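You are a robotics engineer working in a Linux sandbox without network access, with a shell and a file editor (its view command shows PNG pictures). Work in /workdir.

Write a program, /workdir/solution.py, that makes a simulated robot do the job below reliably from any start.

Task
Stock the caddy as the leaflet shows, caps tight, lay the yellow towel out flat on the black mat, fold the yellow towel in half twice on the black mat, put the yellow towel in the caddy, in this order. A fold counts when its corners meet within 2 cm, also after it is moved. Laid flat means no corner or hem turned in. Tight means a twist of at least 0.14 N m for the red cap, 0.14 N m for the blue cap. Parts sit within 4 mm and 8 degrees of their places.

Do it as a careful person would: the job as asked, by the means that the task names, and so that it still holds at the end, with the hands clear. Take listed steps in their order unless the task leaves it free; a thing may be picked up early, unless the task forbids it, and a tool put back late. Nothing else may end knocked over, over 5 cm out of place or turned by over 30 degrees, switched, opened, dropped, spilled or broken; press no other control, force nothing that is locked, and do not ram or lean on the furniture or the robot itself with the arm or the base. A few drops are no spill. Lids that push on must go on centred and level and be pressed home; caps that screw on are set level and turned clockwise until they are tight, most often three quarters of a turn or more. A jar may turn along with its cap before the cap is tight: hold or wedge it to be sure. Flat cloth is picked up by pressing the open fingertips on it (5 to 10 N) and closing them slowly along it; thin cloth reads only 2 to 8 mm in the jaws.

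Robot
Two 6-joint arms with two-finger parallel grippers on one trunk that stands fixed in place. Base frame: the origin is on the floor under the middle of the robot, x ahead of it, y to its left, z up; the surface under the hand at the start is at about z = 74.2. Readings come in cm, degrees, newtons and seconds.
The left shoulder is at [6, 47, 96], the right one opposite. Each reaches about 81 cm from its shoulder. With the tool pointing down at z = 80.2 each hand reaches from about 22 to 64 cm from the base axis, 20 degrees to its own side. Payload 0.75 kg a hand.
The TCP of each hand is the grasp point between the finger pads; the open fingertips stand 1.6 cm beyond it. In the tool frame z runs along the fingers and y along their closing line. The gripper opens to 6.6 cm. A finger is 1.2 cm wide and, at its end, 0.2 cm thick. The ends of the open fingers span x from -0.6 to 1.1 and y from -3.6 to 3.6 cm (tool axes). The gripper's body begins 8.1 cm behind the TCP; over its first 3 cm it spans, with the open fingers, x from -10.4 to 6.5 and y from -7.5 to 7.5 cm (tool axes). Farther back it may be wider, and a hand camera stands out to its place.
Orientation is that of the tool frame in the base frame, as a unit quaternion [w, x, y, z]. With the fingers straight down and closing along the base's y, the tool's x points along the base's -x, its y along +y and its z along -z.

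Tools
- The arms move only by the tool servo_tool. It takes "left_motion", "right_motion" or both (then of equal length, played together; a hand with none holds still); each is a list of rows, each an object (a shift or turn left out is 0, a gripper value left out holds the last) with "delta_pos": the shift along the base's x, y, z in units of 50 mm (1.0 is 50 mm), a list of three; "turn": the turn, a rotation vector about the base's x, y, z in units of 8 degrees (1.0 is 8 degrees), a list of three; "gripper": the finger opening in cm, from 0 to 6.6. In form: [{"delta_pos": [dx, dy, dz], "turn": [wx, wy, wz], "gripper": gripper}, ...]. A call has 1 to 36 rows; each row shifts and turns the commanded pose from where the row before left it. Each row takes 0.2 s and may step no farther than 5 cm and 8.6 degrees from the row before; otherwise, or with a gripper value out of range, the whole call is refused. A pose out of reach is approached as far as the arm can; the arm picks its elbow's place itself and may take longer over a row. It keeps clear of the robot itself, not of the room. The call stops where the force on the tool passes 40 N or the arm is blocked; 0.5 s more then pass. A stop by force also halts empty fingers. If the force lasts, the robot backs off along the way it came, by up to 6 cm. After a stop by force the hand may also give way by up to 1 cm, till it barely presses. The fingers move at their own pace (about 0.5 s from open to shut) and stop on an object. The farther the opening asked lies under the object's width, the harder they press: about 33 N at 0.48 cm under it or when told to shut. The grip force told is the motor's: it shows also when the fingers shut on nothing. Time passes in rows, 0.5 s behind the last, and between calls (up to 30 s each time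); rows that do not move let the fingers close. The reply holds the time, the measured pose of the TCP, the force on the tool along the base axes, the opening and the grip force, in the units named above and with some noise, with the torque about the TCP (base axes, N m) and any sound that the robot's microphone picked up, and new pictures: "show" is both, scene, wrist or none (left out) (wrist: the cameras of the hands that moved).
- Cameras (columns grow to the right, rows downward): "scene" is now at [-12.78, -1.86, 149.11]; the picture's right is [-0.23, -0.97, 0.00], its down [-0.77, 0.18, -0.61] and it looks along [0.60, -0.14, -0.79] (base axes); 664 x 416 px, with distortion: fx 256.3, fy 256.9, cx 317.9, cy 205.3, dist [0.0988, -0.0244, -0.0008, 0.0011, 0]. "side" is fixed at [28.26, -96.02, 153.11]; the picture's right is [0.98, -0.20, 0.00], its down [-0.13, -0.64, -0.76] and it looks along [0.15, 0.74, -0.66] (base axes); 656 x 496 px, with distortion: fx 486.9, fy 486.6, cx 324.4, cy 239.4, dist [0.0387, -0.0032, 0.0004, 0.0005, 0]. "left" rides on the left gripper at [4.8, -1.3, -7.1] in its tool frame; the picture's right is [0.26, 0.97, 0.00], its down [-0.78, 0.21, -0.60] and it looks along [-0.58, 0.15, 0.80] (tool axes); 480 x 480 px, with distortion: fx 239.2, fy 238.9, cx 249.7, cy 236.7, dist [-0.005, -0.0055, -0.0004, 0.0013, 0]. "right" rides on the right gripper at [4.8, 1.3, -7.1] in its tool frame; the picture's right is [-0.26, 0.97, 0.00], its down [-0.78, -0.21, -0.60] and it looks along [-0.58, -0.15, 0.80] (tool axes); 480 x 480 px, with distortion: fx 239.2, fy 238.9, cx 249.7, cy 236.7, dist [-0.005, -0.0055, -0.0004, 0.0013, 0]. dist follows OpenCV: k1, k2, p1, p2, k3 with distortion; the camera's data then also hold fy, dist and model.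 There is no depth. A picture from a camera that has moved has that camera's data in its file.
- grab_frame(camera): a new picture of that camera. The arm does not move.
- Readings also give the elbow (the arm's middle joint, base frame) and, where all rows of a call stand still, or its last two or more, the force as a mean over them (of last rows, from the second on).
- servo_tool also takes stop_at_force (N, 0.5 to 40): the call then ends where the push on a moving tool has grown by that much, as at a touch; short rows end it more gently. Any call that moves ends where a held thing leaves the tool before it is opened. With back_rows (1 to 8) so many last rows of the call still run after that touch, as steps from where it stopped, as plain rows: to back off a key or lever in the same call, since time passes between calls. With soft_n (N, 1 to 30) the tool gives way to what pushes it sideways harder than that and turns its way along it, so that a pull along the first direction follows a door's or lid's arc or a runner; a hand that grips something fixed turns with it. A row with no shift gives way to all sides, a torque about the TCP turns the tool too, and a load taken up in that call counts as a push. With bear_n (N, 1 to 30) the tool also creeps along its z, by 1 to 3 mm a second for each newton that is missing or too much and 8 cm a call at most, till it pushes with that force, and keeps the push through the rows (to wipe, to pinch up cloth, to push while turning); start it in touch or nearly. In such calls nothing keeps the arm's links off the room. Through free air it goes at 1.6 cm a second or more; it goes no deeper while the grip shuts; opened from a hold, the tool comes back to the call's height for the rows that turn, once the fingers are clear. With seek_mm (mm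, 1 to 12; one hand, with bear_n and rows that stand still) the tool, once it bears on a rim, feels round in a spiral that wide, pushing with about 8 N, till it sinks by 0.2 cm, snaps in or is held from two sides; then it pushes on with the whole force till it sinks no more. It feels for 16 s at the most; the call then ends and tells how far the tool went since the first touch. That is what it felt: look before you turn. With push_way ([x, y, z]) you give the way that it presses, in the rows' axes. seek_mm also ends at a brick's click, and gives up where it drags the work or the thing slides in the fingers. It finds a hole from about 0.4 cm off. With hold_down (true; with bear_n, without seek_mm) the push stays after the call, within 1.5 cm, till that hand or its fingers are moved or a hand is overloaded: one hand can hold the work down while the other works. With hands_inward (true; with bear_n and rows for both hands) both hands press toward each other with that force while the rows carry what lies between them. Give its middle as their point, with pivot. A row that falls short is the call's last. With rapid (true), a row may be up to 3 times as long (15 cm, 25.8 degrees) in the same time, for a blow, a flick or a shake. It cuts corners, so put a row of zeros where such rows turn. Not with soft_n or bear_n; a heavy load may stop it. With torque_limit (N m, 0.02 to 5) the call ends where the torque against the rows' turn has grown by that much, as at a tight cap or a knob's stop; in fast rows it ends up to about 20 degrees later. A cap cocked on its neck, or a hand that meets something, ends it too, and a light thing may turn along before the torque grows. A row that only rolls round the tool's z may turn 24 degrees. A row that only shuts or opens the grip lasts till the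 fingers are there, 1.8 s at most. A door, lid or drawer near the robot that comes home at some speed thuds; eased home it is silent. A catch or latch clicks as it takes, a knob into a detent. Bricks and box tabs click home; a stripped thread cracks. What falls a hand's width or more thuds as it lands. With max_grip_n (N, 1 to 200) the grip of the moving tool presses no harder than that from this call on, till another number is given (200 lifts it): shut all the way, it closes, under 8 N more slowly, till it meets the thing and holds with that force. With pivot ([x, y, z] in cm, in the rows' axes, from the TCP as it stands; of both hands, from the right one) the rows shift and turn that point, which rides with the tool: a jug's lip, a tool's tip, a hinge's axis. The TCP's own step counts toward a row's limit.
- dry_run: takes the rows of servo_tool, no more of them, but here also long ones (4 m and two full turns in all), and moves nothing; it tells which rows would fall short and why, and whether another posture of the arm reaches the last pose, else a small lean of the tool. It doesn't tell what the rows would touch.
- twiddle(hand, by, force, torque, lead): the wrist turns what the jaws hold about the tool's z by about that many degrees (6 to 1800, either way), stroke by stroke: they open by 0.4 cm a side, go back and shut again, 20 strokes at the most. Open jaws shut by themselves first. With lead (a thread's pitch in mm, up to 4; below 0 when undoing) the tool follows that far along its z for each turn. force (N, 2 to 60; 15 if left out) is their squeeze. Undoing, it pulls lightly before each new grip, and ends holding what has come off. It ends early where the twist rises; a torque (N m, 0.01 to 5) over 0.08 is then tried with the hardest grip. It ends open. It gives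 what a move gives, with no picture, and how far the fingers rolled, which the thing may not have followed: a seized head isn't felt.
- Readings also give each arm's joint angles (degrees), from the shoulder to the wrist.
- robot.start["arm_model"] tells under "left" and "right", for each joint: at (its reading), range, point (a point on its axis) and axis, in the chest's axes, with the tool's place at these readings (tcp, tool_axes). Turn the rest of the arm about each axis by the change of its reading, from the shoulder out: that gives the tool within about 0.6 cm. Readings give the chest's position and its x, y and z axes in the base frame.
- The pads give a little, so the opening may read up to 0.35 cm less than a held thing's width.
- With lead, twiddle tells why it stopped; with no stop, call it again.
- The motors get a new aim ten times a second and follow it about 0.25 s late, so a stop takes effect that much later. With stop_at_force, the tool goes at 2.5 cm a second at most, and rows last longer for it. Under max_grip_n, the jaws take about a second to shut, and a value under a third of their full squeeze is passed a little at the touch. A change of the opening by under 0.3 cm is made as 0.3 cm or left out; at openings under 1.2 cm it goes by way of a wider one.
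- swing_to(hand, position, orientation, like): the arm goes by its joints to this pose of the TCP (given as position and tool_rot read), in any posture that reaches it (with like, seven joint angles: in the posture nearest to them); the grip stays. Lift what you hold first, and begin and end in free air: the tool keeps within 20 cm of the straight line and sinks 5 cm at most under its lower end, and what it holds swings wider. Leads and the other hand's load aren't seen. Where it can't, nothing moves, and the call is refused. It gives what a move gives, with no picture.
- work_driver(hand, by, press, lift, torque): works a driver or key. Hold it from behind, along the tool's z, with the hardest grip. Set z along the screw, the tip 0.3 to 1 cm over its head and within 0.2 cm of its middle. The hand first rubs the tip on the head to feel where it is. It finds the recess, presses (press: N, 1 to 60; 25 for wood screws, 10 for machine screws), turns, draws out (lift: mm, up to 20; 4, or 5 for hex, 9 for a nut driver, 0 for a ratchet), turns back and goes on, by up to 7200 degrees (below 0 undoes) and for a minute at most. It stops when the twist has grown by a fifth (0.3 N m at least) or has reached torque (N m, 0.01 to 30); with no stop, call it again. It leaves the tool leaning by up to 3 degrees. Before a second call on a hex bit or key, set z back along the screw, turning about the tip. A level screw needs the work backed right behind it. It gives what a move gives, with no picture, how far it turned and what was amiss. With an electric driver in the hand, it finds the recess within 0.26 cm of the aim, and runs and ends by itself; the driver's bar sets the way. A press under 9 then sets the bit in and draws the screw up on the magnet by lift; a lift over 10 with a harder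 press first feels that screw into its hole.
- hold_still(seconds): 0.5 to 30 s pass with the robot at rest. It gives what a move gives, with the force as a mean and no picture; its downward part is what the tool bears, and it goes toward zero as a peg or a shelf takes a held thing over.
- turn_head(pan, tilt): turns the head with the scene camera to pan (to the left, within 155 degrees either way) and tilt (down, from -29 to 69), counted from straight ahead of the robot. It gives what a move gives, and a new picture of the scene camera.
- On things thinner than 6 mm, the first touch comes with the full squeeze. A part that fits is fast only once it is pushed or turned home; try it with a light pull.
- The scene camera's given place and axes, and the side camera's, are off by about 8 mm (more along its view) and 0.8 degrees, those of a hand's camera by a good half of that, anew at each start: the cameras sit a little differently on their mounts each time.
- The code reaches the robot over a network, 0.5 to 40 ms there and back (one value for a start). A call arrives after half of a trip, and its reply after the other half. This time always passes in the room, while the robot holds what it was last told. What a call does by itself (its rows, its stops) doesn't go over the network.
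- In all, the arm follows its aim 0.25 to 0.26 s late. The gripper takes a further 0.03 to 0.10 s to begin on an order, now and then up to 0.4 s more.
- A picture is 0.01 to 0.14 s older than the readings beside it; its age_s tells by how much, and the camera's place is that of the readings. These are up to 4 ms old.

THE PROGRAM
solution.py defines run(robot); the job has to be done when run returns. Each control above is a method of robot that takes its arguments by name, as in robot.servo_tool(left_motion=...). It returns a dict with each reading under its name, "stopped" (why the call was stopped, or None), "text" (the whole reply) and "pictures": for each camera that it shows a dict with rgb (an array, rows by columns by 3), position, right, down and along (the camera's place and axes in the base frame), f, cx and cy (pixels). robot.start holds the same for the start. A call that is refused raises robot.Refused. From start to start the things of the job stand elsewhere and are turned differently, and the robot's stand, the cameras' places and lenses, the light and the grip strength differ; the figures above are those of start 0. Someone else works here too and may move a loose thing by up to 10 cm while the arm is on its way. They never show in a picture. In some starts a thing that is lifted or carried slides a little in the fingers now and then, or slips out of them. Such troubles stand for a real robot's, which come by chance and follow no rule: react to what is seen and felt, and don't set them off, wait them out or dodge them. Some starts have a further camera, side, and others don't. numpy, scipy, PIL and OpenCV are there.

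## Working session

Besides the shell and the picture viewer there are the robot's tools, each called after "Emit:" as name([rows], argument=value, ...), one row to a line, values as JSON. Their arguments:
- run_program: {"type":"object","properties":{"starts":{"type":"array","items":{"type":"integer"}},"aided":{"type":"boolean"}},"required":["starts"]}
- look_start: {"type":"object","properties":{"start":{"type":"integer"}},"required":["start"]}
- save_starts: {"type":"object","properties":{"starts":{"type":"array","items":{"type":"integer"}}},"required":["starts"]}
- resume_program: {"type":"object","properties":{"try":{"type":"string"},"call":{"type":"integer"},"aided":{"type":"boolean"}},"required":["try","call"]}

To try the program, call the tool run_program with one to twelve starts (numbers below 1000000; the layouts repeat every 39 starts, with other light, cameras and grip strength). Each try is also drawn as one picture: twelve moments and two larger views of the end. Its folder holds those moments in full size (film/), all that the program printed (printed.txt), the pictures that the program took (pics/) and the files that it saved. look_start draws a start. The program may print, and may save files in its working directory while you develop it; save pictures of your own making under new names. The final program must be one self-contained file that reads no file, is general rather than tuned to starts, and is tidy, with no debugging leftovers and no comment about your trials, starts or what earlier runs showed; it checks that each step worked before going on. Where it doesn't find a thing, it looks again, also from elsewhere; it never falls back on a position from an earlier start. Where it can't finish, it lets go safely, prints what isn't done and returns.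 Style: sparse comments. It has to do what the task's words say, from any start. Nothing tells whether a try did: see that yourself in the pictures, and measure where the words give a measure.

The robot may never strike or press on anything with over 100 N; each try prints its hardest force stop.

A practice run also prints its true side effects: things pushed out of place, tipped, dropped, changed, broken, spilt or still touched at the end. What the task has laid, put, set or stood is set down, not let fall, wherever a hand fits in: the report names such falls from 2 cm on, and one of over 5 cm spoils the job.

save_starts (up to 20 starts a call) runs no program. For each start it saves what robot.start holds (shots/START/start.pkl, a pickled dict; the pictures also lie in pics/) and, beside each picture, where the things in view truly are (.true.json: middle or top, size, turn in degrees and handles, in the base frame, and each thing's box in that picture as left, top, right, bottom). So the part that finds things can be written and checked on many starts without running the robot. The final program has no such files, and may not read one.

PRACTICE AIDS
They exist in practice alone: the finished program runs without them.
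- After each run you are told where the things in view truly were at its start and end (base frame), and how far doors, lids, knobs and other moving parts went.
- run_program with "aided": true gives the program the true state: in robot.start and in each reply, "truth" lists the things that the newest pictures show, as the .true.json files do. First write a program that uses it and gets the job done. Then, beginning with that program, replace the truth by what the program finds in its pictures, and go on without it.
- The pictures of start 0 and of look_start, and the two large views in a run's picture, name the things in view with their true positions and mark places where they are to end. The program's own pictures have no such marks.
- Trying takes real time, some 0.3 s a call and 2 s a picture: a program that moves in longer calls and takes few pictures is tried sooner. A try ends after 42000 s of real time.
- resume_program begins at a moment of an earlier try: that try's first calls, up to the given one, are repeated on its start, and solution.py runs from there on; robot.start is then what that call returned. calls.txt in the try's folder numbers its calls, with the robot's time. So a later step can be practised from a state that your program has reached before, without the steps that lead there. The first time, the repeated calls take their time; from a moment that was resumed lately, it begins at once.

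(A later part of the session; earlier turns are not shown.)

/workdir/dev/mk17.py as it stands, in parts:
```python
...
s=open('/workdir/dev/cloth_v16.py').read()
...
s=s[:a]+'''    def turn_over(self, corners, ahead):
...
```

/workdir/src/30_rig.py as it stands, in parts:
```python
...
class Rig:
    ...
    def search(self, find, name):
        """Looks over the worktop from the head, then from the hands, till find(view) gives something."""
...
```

```bash
cd /workdir; for s in 1 13 19 9 25; do echo "== $s"; awk '/ @over/{p=1} p&&/@survey/{exit} p' runs/061_start$s/notes.txt | grep -E "find|ends|@first|@over|@freed right" | sed 's/open [0-9.]* top [0-9.]* own//' | cut -c1-190; done
```

```text
== 1
429 @over   [[29.6,-18.3,74.3],[61.7,-19.3,74.5],[61.2,-10.0,79.9],[30.2,-9.4,79.8]]
430 find square [30.23 -18.47 74.40] [-1.00 0.80 0.00] 0.69 92.89 [1.98 1.98 0.00]
431 find square [62.17 -19.33 74.40] [-1.20 0.60 0.00] 0.35 88.49 [-1.98 1.98 0.00]
431 ends [31.97 -16.62 74.40] [61.54 -17.19 74.40]
439 @freed right  [[29.6,-18.3,74.3],[61.7,-19.3,74.4],[61.8,-18.5,75.1],[30.2,-18.1,74.5]]
451 @first [-0.86 0.74 0.00] [61.73 -18.09 74.40]  [[29.6,-18.3,74.3],[61.7,-19.3,74.4],[61.8,-18.3,75.0],[30.2,-18.1,74.5]]
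462 @first [-0.78 -2.41 0.00] [29.87 -20.39 74.40]  [[29.6,-18.3,74.3],[61.7,-19.3,74.3],[61.1,-20.6,74.9],[29.3,-20.8,74.3]]
472 find tip [29.53 -18.47 74.40] [-0.70 0.00 0.00] -3.56 97.47 [1.98 1.98 0.00]
472 find square [29.63 -18.67 74.40] [-0.60 -0.20 0.00] 0.22 94.67 [1.98 1.98 0.00]
472 @first [-0.93 -0.41 0.00] [29.72 -18.39 74.40]  [[29.6,-18.3,74.3],[61.7,-19.3,74.3],[61.1,-20.6,74.9],[29.2,-18.7,74.3]]
== 13
594 @over   [[59.9,-10.7,80.1],[59.8,-19.3,74.4],[27.9,-18.6,74.3],[29.6,-8.8,79.5]]
595 find square [29.36 -18.34 74.40] [-2.00 0.60 0.00] 1.06 97.01 [1.98 1.98 0.00]
596 find square [61.34 -19.36 74.40] [-1.90 0.90 0.00] 1.30 95.42 [-1.98 1.98 0.00]
596 ends [31.00 -16.53 74.40] [60.64 -17.43 74.40]
605 @freed right  [[60.5,-18.8,75.6],[59.7,-19.4,74.3],[27.9,-18.6,74.3],[28.7,-17.8,74.6]]
617 @first [-0.61 0.24 0.00] [61.15 -18.63 74.40]  [[60.1,-19.2,75.1],[59.9,-19.6,74.4],[27.9,-18.6,74.3],[28.8,-17.8,74.6]]
628 @first [-0.08 -1.86 0.00] [29.70 -19.70 74.40]  [[59.8,-21.5,74.3],[59.9,-19.6,74.3],[28.0,-18.6,74.3],[28.4,-19.2,74.3]]
638 find tip [29.26 -18.34 74.40] [-0.10 0.00 0.00] -6.72 107.39 [1.98 1.98 0.00]
638 find square [29.26 -18.99 74.40] [-0.10 -0.65 0.00] 1.66 86.53 [1.98 1.98 0.00]
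638 @first [-0.23 -0.61 0.00] [29.55 -18.45 74.40]  [[59.8,-21.5,74.3],[59.9,-19.6,74.3],[28.0,-18.6,74.3],[28.0,-18.8,74.3]]
== 19
427 @over   [[31.2,-20.3,74.3],[31.1,-8.8,80.6],[61.5,-9.3,80.9],[63.4,-19.6,74.3]]
428 find square [31.00 -20.82 74.40] [-0.90 -1.20 0.00] 0.21 89.52 [1.98 1.98 0.00]
429 find square [63.35 -20.18 74.40] [0.65 -0.60 0.00] -0.51 94.85 [-1.98 1.98 0.00]
429 ends [33.60 -18.79 74.40] [62.00 -18.32 74.40]
439 @freed right  [[31.2,-20.3,74.3],[31.6,-19.6,75.4],[63.3,-18.9,75.5],[63.4,-19.6,74.3]]
451 @first [-0.76 0.54 0.00] [63.01 -19.14 74.40]  [[31.2,-20.3,74.3],[31.6,-19.6,75.4],[63.5,-18.7,74.8],[63.4,-19.6,74.3]]
462 @first [-0.73 -2.61 0.00] [30.69 -22.94 74.40]  [[31.2,-20.3,74.3],[30.5,-23.0,75.0],[62.9,-21.3,74.7],[63.5,-19.6,74.3]]
472 find tip [30.40 -20.82 74.40] [-0.60 0.00 0.00] -1.62 100.37 [1.98 1.98 0.00]
472 find square [30.40 -21.02 74.40] [-0.60 -0.20 0.00] 0.94 93.92 [1.98 1.98 0.00]
472 @first [-0.88 -0.46 0.00] [30.54 -20.79 74.40]  [[31.1,-20.4,74.3],[30.4,-21.0,75.1],[62.8,-21.6,74.6],[63.5,-19.6,74.3]]
== 9
510 @over   [[65.2,-17.8,74.3],[61.0,-9.9,79.1],[30.5,-9.9,81.2],[33.0,-20.7,75.1]]
511 find square [32.53 -20.95 74.40] [0.80 -0.20 0.00] -1.57 87.00 [1.98 1.98 0.00]
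512 find square [65.17 -18.79 74.40] [2.30 1.40 0.00] -1.12 89.33 [-1.98 1.98 0.00]
512 ends [35.13 -18.82 74.40] [63.79 -16.98 74.40]
520 @freed right  [[65.2,-17.8,74.3],[64.1,-16.9,74.5],[33.5,-19.8,74.8],[33.0,-20.7,75.1]]
532 @first [-1.66 0.59 0.00] [63.93 -17.71 74.40]  [[65.2,-17.8,74.3],[64.0,-16.3,74.4],[33.5,-19.8,74.8],[33.0,-20.7,75.1]]
543 @first [0.17 -0.36 0.00] [33.12 -20.81 74.40]  [[65.2,-17.8,74.3],[64.1,-16.3,74.4],[33.4,-20.7,74.9],[33.0,-20.8,74.8]]
== 25
415 @over   [[30.9,-20.7,74.6],[29.8,-8.5,80.6],[61.1,-9.7,80.4],[62.9,-19.0,74.5]]
416 find square [31.05 -20.95 74.40] [-0.40 -1.50 0.00] -1.49 91.30 [1.98 1.98 0.00]
417 find square [63.55 -19.75 74.40] [0.40 0.00 0.00] -1.25 97.75 [-1.98 1.98 0.00]
417 ends [33.02 -18.99 74.40] [62.46 -17.90 74.40]
427 @freed right  [[30.9,-20.7,74.5],[31.2,-19.7,74.9],[62.9,-18.2,75.4],[62.9,-19.0,74.3]]
439 @first [-0.76 0.59 0.00] [63.21 -18.66 74.40]  [[30.9,-20.7,74.5],[31.2,-19.8,74.9],[63.0,-18.3,74.9],[62.9,-19.1,74.3]]
450 @first [-0.08 0.34 0.00] [31.39 -20.11 74.40]  [[30.9,-20.7,74.5],[31.1,-20.0,74.6],[63.0,-18.3,74.9],[62.9,-19.1,74.3]]
```

```bash
cd /workdir
for s in 1 13 19 18 2 6 9 11 23 25 32 34; do echo "== $s $(grep ' cal ' runs/061_start$s/notes.txt | cut -d'[' -f2 | cut -d']' -f1 | awk '{print $16,$17,$18,$19,$20,$21}')"; awk '/ @over/{p=1} p&&/@peeled/{print;exit} p' runs/061_start$s/notes.txt | grep -E "sweep|grip|squeeze" | cut -c1-90 | sed 's/anchor slid//' | tr '\n' ';'; echo;  awk '/ @over/{p=1} p&&/@peeled/{exit} p' runs/061_start$s/notes.txt | grep -E "pressed" | sed 's/.*\] \[/[/' | awk '{printf "%s ",$3}'; echo; done
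```

```text
== 1 0.01 0.46 -0.48 -0.02 -0.41 0.57
447 sweep 6.59  [-0.20 1.15 0.02] ;458 sweep 6.59  [-0.17 0.45 -0.07] ;522 sweep 0.70  [-0.46 0.51 -0.01] ;523 squeeze 9.90 25.70;525 grip [3.40 2.68 0.00] 0.22 24.70;
74.33] 74.35] 74.69] 74.25] 74.29] 
== 13 0.78 0.66 -0.96 -1.04 -2.86 1.73
613 sweep 6.60  [-0.48 1.08 0.03] ;624 sweep 6.53  [-0.09 0.48 -0.06] ;693 sweep 0.56  [-0.42 0.49 0.01] ;694 squeeze 5.80 20.10;696 grip [3.35 2.30 0.00] 0.22 20.10;
74.32] 74.31] 74.62] 74.79] 74.17] 
== 19 -0.45 0.10 -0.49 0.34 1.77 -2.43
447 sweep 6.60  [-0.23 1.40 0.01] ;458 sweep 6.48  [-0.14 0.76 -0.03] ;522 sweep 0.45  [-0.09 0.69 0.08] ;523 squeeze 4.50 4.00;525 grip [3.23 2.51 0.00] 0.21 23.50;
74.70] 74.46] 74.67] 74.54] 74.38] 
== 18 0.27 0.35 -0.48 -1.22 0.46 0.77
473 sweep 6.60  [-0.23 1.12 0.05] ;484 sweep 6.60  [0.03 0.34 -0.02] ;553 sweep 0.33  [-0.38 0.34 0.02] ;554 squeeze 3.30 4.00;556 grip [3.26 2.65 0.00] 0.22 23.70;
74.45] 74.50] 74.71] 74.48] 74.40] 
== 2 0.39 0.07 -0.22 -1.35 0.28 -1.06
461 sweep 6.60  [-0.14 1.30 0.09] ;485 sweep 6.60  [-0.11 0.62 -0.02] ;539 sweep 0.42  [0.19 0.46 0.03] ;540 squeeze 32.90 20.20;542 grip [3.08 2.50 0.00] 0.45 21.20;
74.66] 74.61] 74.53] 74.67] 74.42] 
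== 6 -0.90 -0.39 0.04 3.41 0.79 1.97
445 sweep 6.60  [-0.34 1.18 -0.01] ;456 sweep 6.60  [-0.09 0.49 -0.00] ;510 sweep 0.45  [-0.06 0.43 0.01] ;511 squeeze 5.50 5.30;513 grip [3.21 2.73 0.00] 0.42 4.60;
74.84] 74.61] 74.80] 74.50] 
== 9 -0.27 -0.18 0.26 -0.52 0.83 -1.76
528 sweep 6.60  [-0.25 0.98 -0.00] ;539 sweep 6.60  [-0.14 0.59 -0.04] ;587 sweep 0.49  [0.07 0.47 -0.03] ;588 squeeze 4.30 4.40;590 grip [3.14 2.77 0.00] 0.46 3.90;
74.80] 74.55] 74.76] 74.44] 
== 11 0.77 0.19 0.04 -2.59 0.40 1.57
543 sweep 6.60  [-0.22 1.02 0.02] ;554 sweep 6.60  [-0.19 0.59 -0.01] ;608 sweep 0.26  [-0.15 0.80 -0.01] ;609 squeeze 23.50 22.80;611 grip [3.22 2.77 0.00] 0.24 23.20;
74.53] 74.45] 74.42] 74.43] 
== 23 -0.46 -0.19 0.11 1.14 0.68 -2.12
454 sweep 6.59  [-0.33 1.07 -0.02] ;465 sweep 6.59  [-0.04 0.36 0.02] ;519 sweep 0.45  [-0.13 0.30 0.03] ;520 squeeze 5.90 5.50;522 grip [3.33 2.70 0.00] 0.45 5.50;
74.82] 74.60] 74.72] 74.47] 
== 25 0.23 0.16 -0.29 -1.92 -0.06 0.62
435 sweep 6.60  [-0.39 1.25 -0.01] ;446 sweep 6.60  [-0.00 0.56 -0.01] ;500 sweep 0.49  [-0.03 0.45 0.02] ;501 squeeze 7.50 20.70;503 grip [3.09 2.74 0.00] 0.38 19.80;
74.68] 74.51] 74.68] 74.42] 
== 32 -0.52 0.01 -0.00 1.88 -2.08 3.50
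521 sweep 6.60  [-0.27 1.11 0.04] ;532 sweep 6.60  [0.01 0.35 -0.00] ;597 sweep 0.38  [-0.43 0.54 0.03] ;598 squeeze 4.60 18.70;600 grip [3.37 2.47 0.00] 0.25 18.60;
74.56] 74.53] 74.58] 74.51] 74.45] 
== 34 -0.17 -0.04 -0.12 1.42 -0.23 3.03
435 sweep 6.59  [-0.22 1.43 0.00] ;446 sweep 6.59  [-0.09 0.70 -0.04] ;500 sweep 0.25  [-0.23 0.71 0.06] ;501 squeeze 29.20 29.20;503 grip [3.21 2.72 0.00] 0.25 29.00;
74.67] 74.49] 74.65] 74.41] 
```

```bash
cd /workdir; cat > dev/t82.py <<'E'
import sys,re,json,glob,numpy as np
def own(l):
    m=re.search(r'own (\[\[.*\]\])',l); return np.array(json.loads(m.group(1))) if m else None
f=lambda v:'(%4.1f %4.1f %3.1f)'%tuple(v)
for run in sys.argv[1:]:
  for d in sorted(glob.glob(f'runs/{run}_start*'),key=lambda s:int(s.split('start')[1])):
    L=open(d+'/notes.txt').read().split('\n'); ends=[i for i,l in enumerate(L) if ' ends ' in l]
    for e in ends[:1]:
        nx=[i for i in range(e,len(L)) if '@survey' in L[i]][0]
        c=own(L[nx]); o=np.argsort(c[:,0]); near,far=o[:2],o[2:]
        ov=own(L[max(i for i in range(e) if '@over' in L[i])]); key=lambda k:ov[k,2]
        near=sorted(near,key=key); far=sorted(far,key=key); order=[far[0],far[1],near[1],near[0]]
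        fr=[i for i in range(e,len(L)) if '@freed right' in L[i]][0]
        a,b=own(L[fr])[order],c[order]
        pk=[i for i in range(nx,len(L)) if '@peeled' in L[i]]
        print('%-8s'%d[5:].replace('start',''),'freed',f(a[1]-a[0]),f(a[2]-a[3]),'| strip',f(b[1]-b[0]),f(b[2]-b[3]),L[pk[0]].split()[2] if pk else '')
E
python3 dev/t82.py 061 060 059 051; awk '/@creased/{p=1} p&&/@end/{print;exit} p' runs/061_start18/notes.txt | sed 's/open [0-9.]* top [0-9.]* own//' | cut -c1-150
```

```text
061_1    freed ( 0.1  0.8 0.7) ( 0.6  0.2 0.2) | strip (-0.6 -1.3 0.6) (-0.4 -0.4 0.0) 0.88
061_2    freed ( 0.2  0.5 0.4) ( 0.2  0.6 0.8) | strip (-0.2 -0.1 0.5) ( 0.0  0.3 0.7) 0.00
061_6    freed (-0.4  0.6 1.1) ( 0.3  0.8 0.3) | strip (-0.5  0.2 0.6) ( 0.2  0.2 0.3) 0.00
061_9    freed (-1.1  0.9 0.2) ( 0.5  0.9 -0.3) | strip (-1.1  1.5 0.1) ( 0.4  0.1 0.1) 0.00
061_11   freed ( 1.2  0.4 -0.3) ( 1.8  0.5 -0.2) | strip ( 0.6  0.3 0.1) ( 1.3 -0.8 -0.1) 0.00
061_13   freed ( 0.8  0.6 1.3) ( 0.8  0.8 0.3) | strip (-0.1 -1.9 0.0) ( 0.0 -0.2 0.0) 0.61
061_18   freed ( 0.4  0.1 -0.2) ( 1.0 -0.4 1.5) | strip ( 0.7  0.5 -0.4) ( 0.9 -0.3 1.0) 0.00
061_19   freed (-0.1  0.7 1.2) ( 0.4  0.7 1.1) | strip (-0.7 -2.0 0.3) (-0.7 -0.6 0.8) 0.88
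061_23   freed ( 0.5  0.8 0.5) ( 1.2  0.8 -0.1) | strip ( 0.3  0.6 0.3) ( 0.5 -0.6 -0.1) 0.00
061_25   freed ( 0.0  0.8 1.1) ( 0.3  1.0 0.4) | strip ( 0.1  0.8 0.6) ( 0.2  0.7 0.1) 0.00
061_32   freed (-0.4  1.2 1.3) ( 1.5 -0.5 0.3) | strip (-0.5  1.3 1.1) ( 1.7 -1.4 -1.1) 0.00
061_34   freed (-0.5  0.5 0.8) (-0.1  1.2 0.8) | strip (-0.1 -0.1 0.4) (-0.2 -0.1 0.9) 0.00
060_2    freed (-1.0 -1.7 0.2) (-0.3  0.9 1.1) | strip (-0.7 -1.8 0.0) (-0.7  0.6 0.3) 0.00
060_3    freed (-1.2 -1.6 1.2) (-1.3  1.4 1.1) | strip (-1.3 -1.9 0.5) (-1.8  0.4 0.7) 
060_4    freed (-0.8 -0.2 0.0) (-0.5  1.7 0.0) | strip (-1.2 -0.1 -0.2) (-0.5  1.4 0.0) 0.00
060_7    freed ( 0.3 -0.3 1.4) ( 0.3  1.2 0.7) | strip ( 0.3 -1.6 1.4) (-0.5  0.8 0.3) 0.00
060_8    freed (-0.2  0.0 1.0) ( 0.4  0.1 1.0) | strip (-0.1 -0.2 0.3) ( 0.1 -0.5 0.6) 0.00
060_9    freed (-0.3  0.4 1.1) ( 0.2  1.6 2.6) | strip (-0.3  0.4 0.5) ( 0.6 -0.6 0.7) 0.00
060_12   freed (-0.3  0.0 0.2) ( 0.1  0.0 1.0) | strip (-0.3  0.4 0.2) (-0.1 -0.4 0.8) 0.00
060_21   freed (-1.5  0.5 0.1) ( 0.4  0.2 0.1) | strip (-1.2  0.4 0.3) ( 1.2 -0.3 0.2) 0.00
060_27   freed (-1.0  1.1 0.5) (-1.9  0.7 -0.7) | strip (-1.2  0.7 0.2) (-2.3  0.2 -0.2) 0.00
060_29   freed (-0.7  0.1 0.4) (-0.6  1.0 1.2) | strip (-0.5  0.4 0.2) (-0.4  0.5 1.0) 0.00
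060_30   freed ( 0.2  0.0 0.7) ( 0.8  0.7 0.4) | strip ( 0.0  0.3 0.4) ( 0.2  0.4 0.4) 0.00
059_2    freed (-0.3  0.3 0.5) (-0.2  0.6 0.7) | strip (-0.1  1.0 0.3) (-0.2  0.2 0.6) 0.00
059_4    freed (-0.5  0.5 0.4) ( 0.3  0.7 0.2) | strip (-0.9  0.3 0.4) (-0.3 -0.3 0.0) 0.00
059_5    freed ( 0.4 -0.2 0.8) ( 0.6  0.8 0.2) | strip ( 0.5  0.2 0.3) ( 0.9  0.5 0.2) 0.00
059_7    freed (-0.4  0.0 0.3) ( 0.8  0.9 2.0) | strip (-0.8 -0.9 0.1) (-0.4  0.3 1.3) 0.00
059_8    freed ( 0.0  0.3 0.0) ( 0.6  0.4 1.2) | strip ( 0.3  0.2 0.0) ( 0.7 -0.5 0.7) 0.00
059_12   freed ( 0.0  0.1 1.1) ( 0.7  1.3 2.3) | strip (-0.2 -0.1 1.0) (-0.3 -0.1 1.6) 0.00
059_14   freed (-1.2  1.0 0.2) (-0.3  1.0 0.7) | strip (-1.2  1.2 0.2) (-0.4  0.5 0.8) 0.00
059_20   freed (-0.9  0.4 0.2) (-0.8  0.9 1.1) | strip (-0.6 -0.5 0.0) (-0.8 -0.4 0.6) 0.00
059_26   freed ( 0.4  1.1 0.9) ( 0.6  1.6 2.0) | strip (-0.2  1.3 0.5) ( 0.6  0.5 1.7) 0.00
059_27   freed (-0.3  1.0 0.5) ( 0.2  0.6 2.1) | strip (-0.3 -0.7 0.1) (-0.3 -0.4 0.8) 0.00
059_36   freed (-0.2  0.4 1.5) (-0.4  0.7 -0.2) | strip (-0.4  0.3 0.8) (-0.4  0.5 0.1) 0.00
051_1    freed (-1.2  1.3 0.2) (-0.3  0.5 -0.1) | strip (-1.9  0.9 0.2) (-1.0 -1.0 -0.4) 0.91
051_2    freed ( 0.2  0.2 -0.1) ( 0.9  1.2 0.2) | strip ( 0.2  0.4 -0.1) ( 0.5  1.2 0.3) 0.99
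051_4    freed (-0.4  0.2 0.8) ( 0.2  0.0 1.4) | strip (-0.4  0.6 0.6) ( 0.3 -1.1 1.2) 0.00
051_5    freed (-0.5  0.6 1.3) ( 0.8  0.5 0.2) | strip (-0.4  0.3 0.7) ( 0.5 -0.2 0.1) 0.00
051_9    freed ( 0.0  1.1 1.3) ( 0.2  0.9 0.3) | strip (-0.2  1.0 0.5) ( 0.3  0.5 0.2) 0.00
051_10   freed (-0.1 -0.2 1.4) (-0.8  0.9 0.7) | strip ( 0.0  0.0 1.1) (-0.6  0.4 0.4) 0.00
051_20   freed (-0.8  0.4 1.7) ( 0.1  1.1 0.8) | strip (-0.3 -0.1 0.9) (-0.1  0.0 1.0) 0.00
051_21   freed ( 0.4  1.7 0.3) ( 0.8  0.9 0.9) | strip ( 0.1  2.3 0.2) ( 0.7  0.5 0.9) 0.00
051_26   freed (-0.6  0.5 0.7) (-0.3  0.7 0.3) | strip (-0.6  0.1 0.5) (-0.3 -0.5 0.0) 0.00
051_27   freed (-0.2  0.2 0.7) ( 1.1  1.0 0.4) | strip (-0.4 -0.3 0.3) ( 1.0  0.3 0.3) 0.00
051_29   freed ( 1.2  1.0 0.2) (-1.0  0.7 0.8) | strip ( 0.9  0.1 0.2) (-1.0  0.2 0.3) 0.00
545 @creased right  [[61.5,-20.2,74.6],[29.6,-19.6,75.7],[28.7,-20.0,74.3],[60.6,-20.6,75.0]]
547 find square [29.00 -20.00 74.40] [0.00 0.00 0.00] 0.16 94.01 [3.30 2.60 0.00]
552 pressed [0.04 -0.05 -0.20] [30.16 -17.35 74.40]
553 sweep 0.33 anchor slid [-0.38 0.34 0.02] 
554 squeeze 3.30 4.00
555 @shut right  [[61.4,-20.3,74.6],[31.6,-18.4,76.5],[31.4,-18.0,75.6],[60.6,-20.7,75.0]]
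556 grip [3.26 2.65 0.00] 0.22 23.70
557 led [35.02 -14.11 80.54] 0.22
558 @peeled 0.00 [31.76 -17.38 74.40]  [[61.4,-20.3,74.6],[35.1,-15.2,82.7],[34.8,-15.1,81.8],[60.6,-20.7,75.0]]
559 led [31.64 -17.41 77.02] 0.22
561 @leant right  [[61.2,-20.4,74.7],[31.7,-19.7,78.4],[29.1,-20.4,75.0],[60.6,-20.8,74.8]]
563 find tip [29.20 -6.60 74.40] [-0.30 -1.60 0.00] 3.62 96.54 [2.40 -1.00 0.00]
568 pressed [-0.09 0.23 -0.60] [30.05 -7.85 74.81]
569 sweep 0.18 anchor slid [-0.43 -0.60 0.10] 
570 squeeze 23.80 24.10
571 @shut left  [[61.0,-20.2,74.8],[31.7,-19.7,78.5],[29.0,-20.5,75.0],[60.6,-20.5,74.8]]
572 grip [2.50 -1.25 0.00] 0.18 23.80
573 led [23.16 -7.21 83.05] [22.69 -17.44 84.49] 0.22 0.18
574 led [28.47 -7.14 85.62] [27.74 -17.68 86.08] 0.22 0.18
575 led [34.47 -7.15 85.50] [33.69 -17.58 86.17] 0.22 0.18
576 led [42.86 -7.12 78.93] [42.12 -17.61 79.61] 0.22 0.18
577 find square [48.94 -22.75 74.40] [0.00 -2.50 0.00] -2.88 107.95 [-1.98 1.98 0.00]
577 @end [48.94 -22.75 74.40] [3.26 2.65 0.00] [45.07 -19.75 74.40] 10.00  [[48.6,-23.5,74.3],[42.2,-19.8,80.8],[29.6,-9.5,74.3],[52.6,-19.5,75.3]]
```

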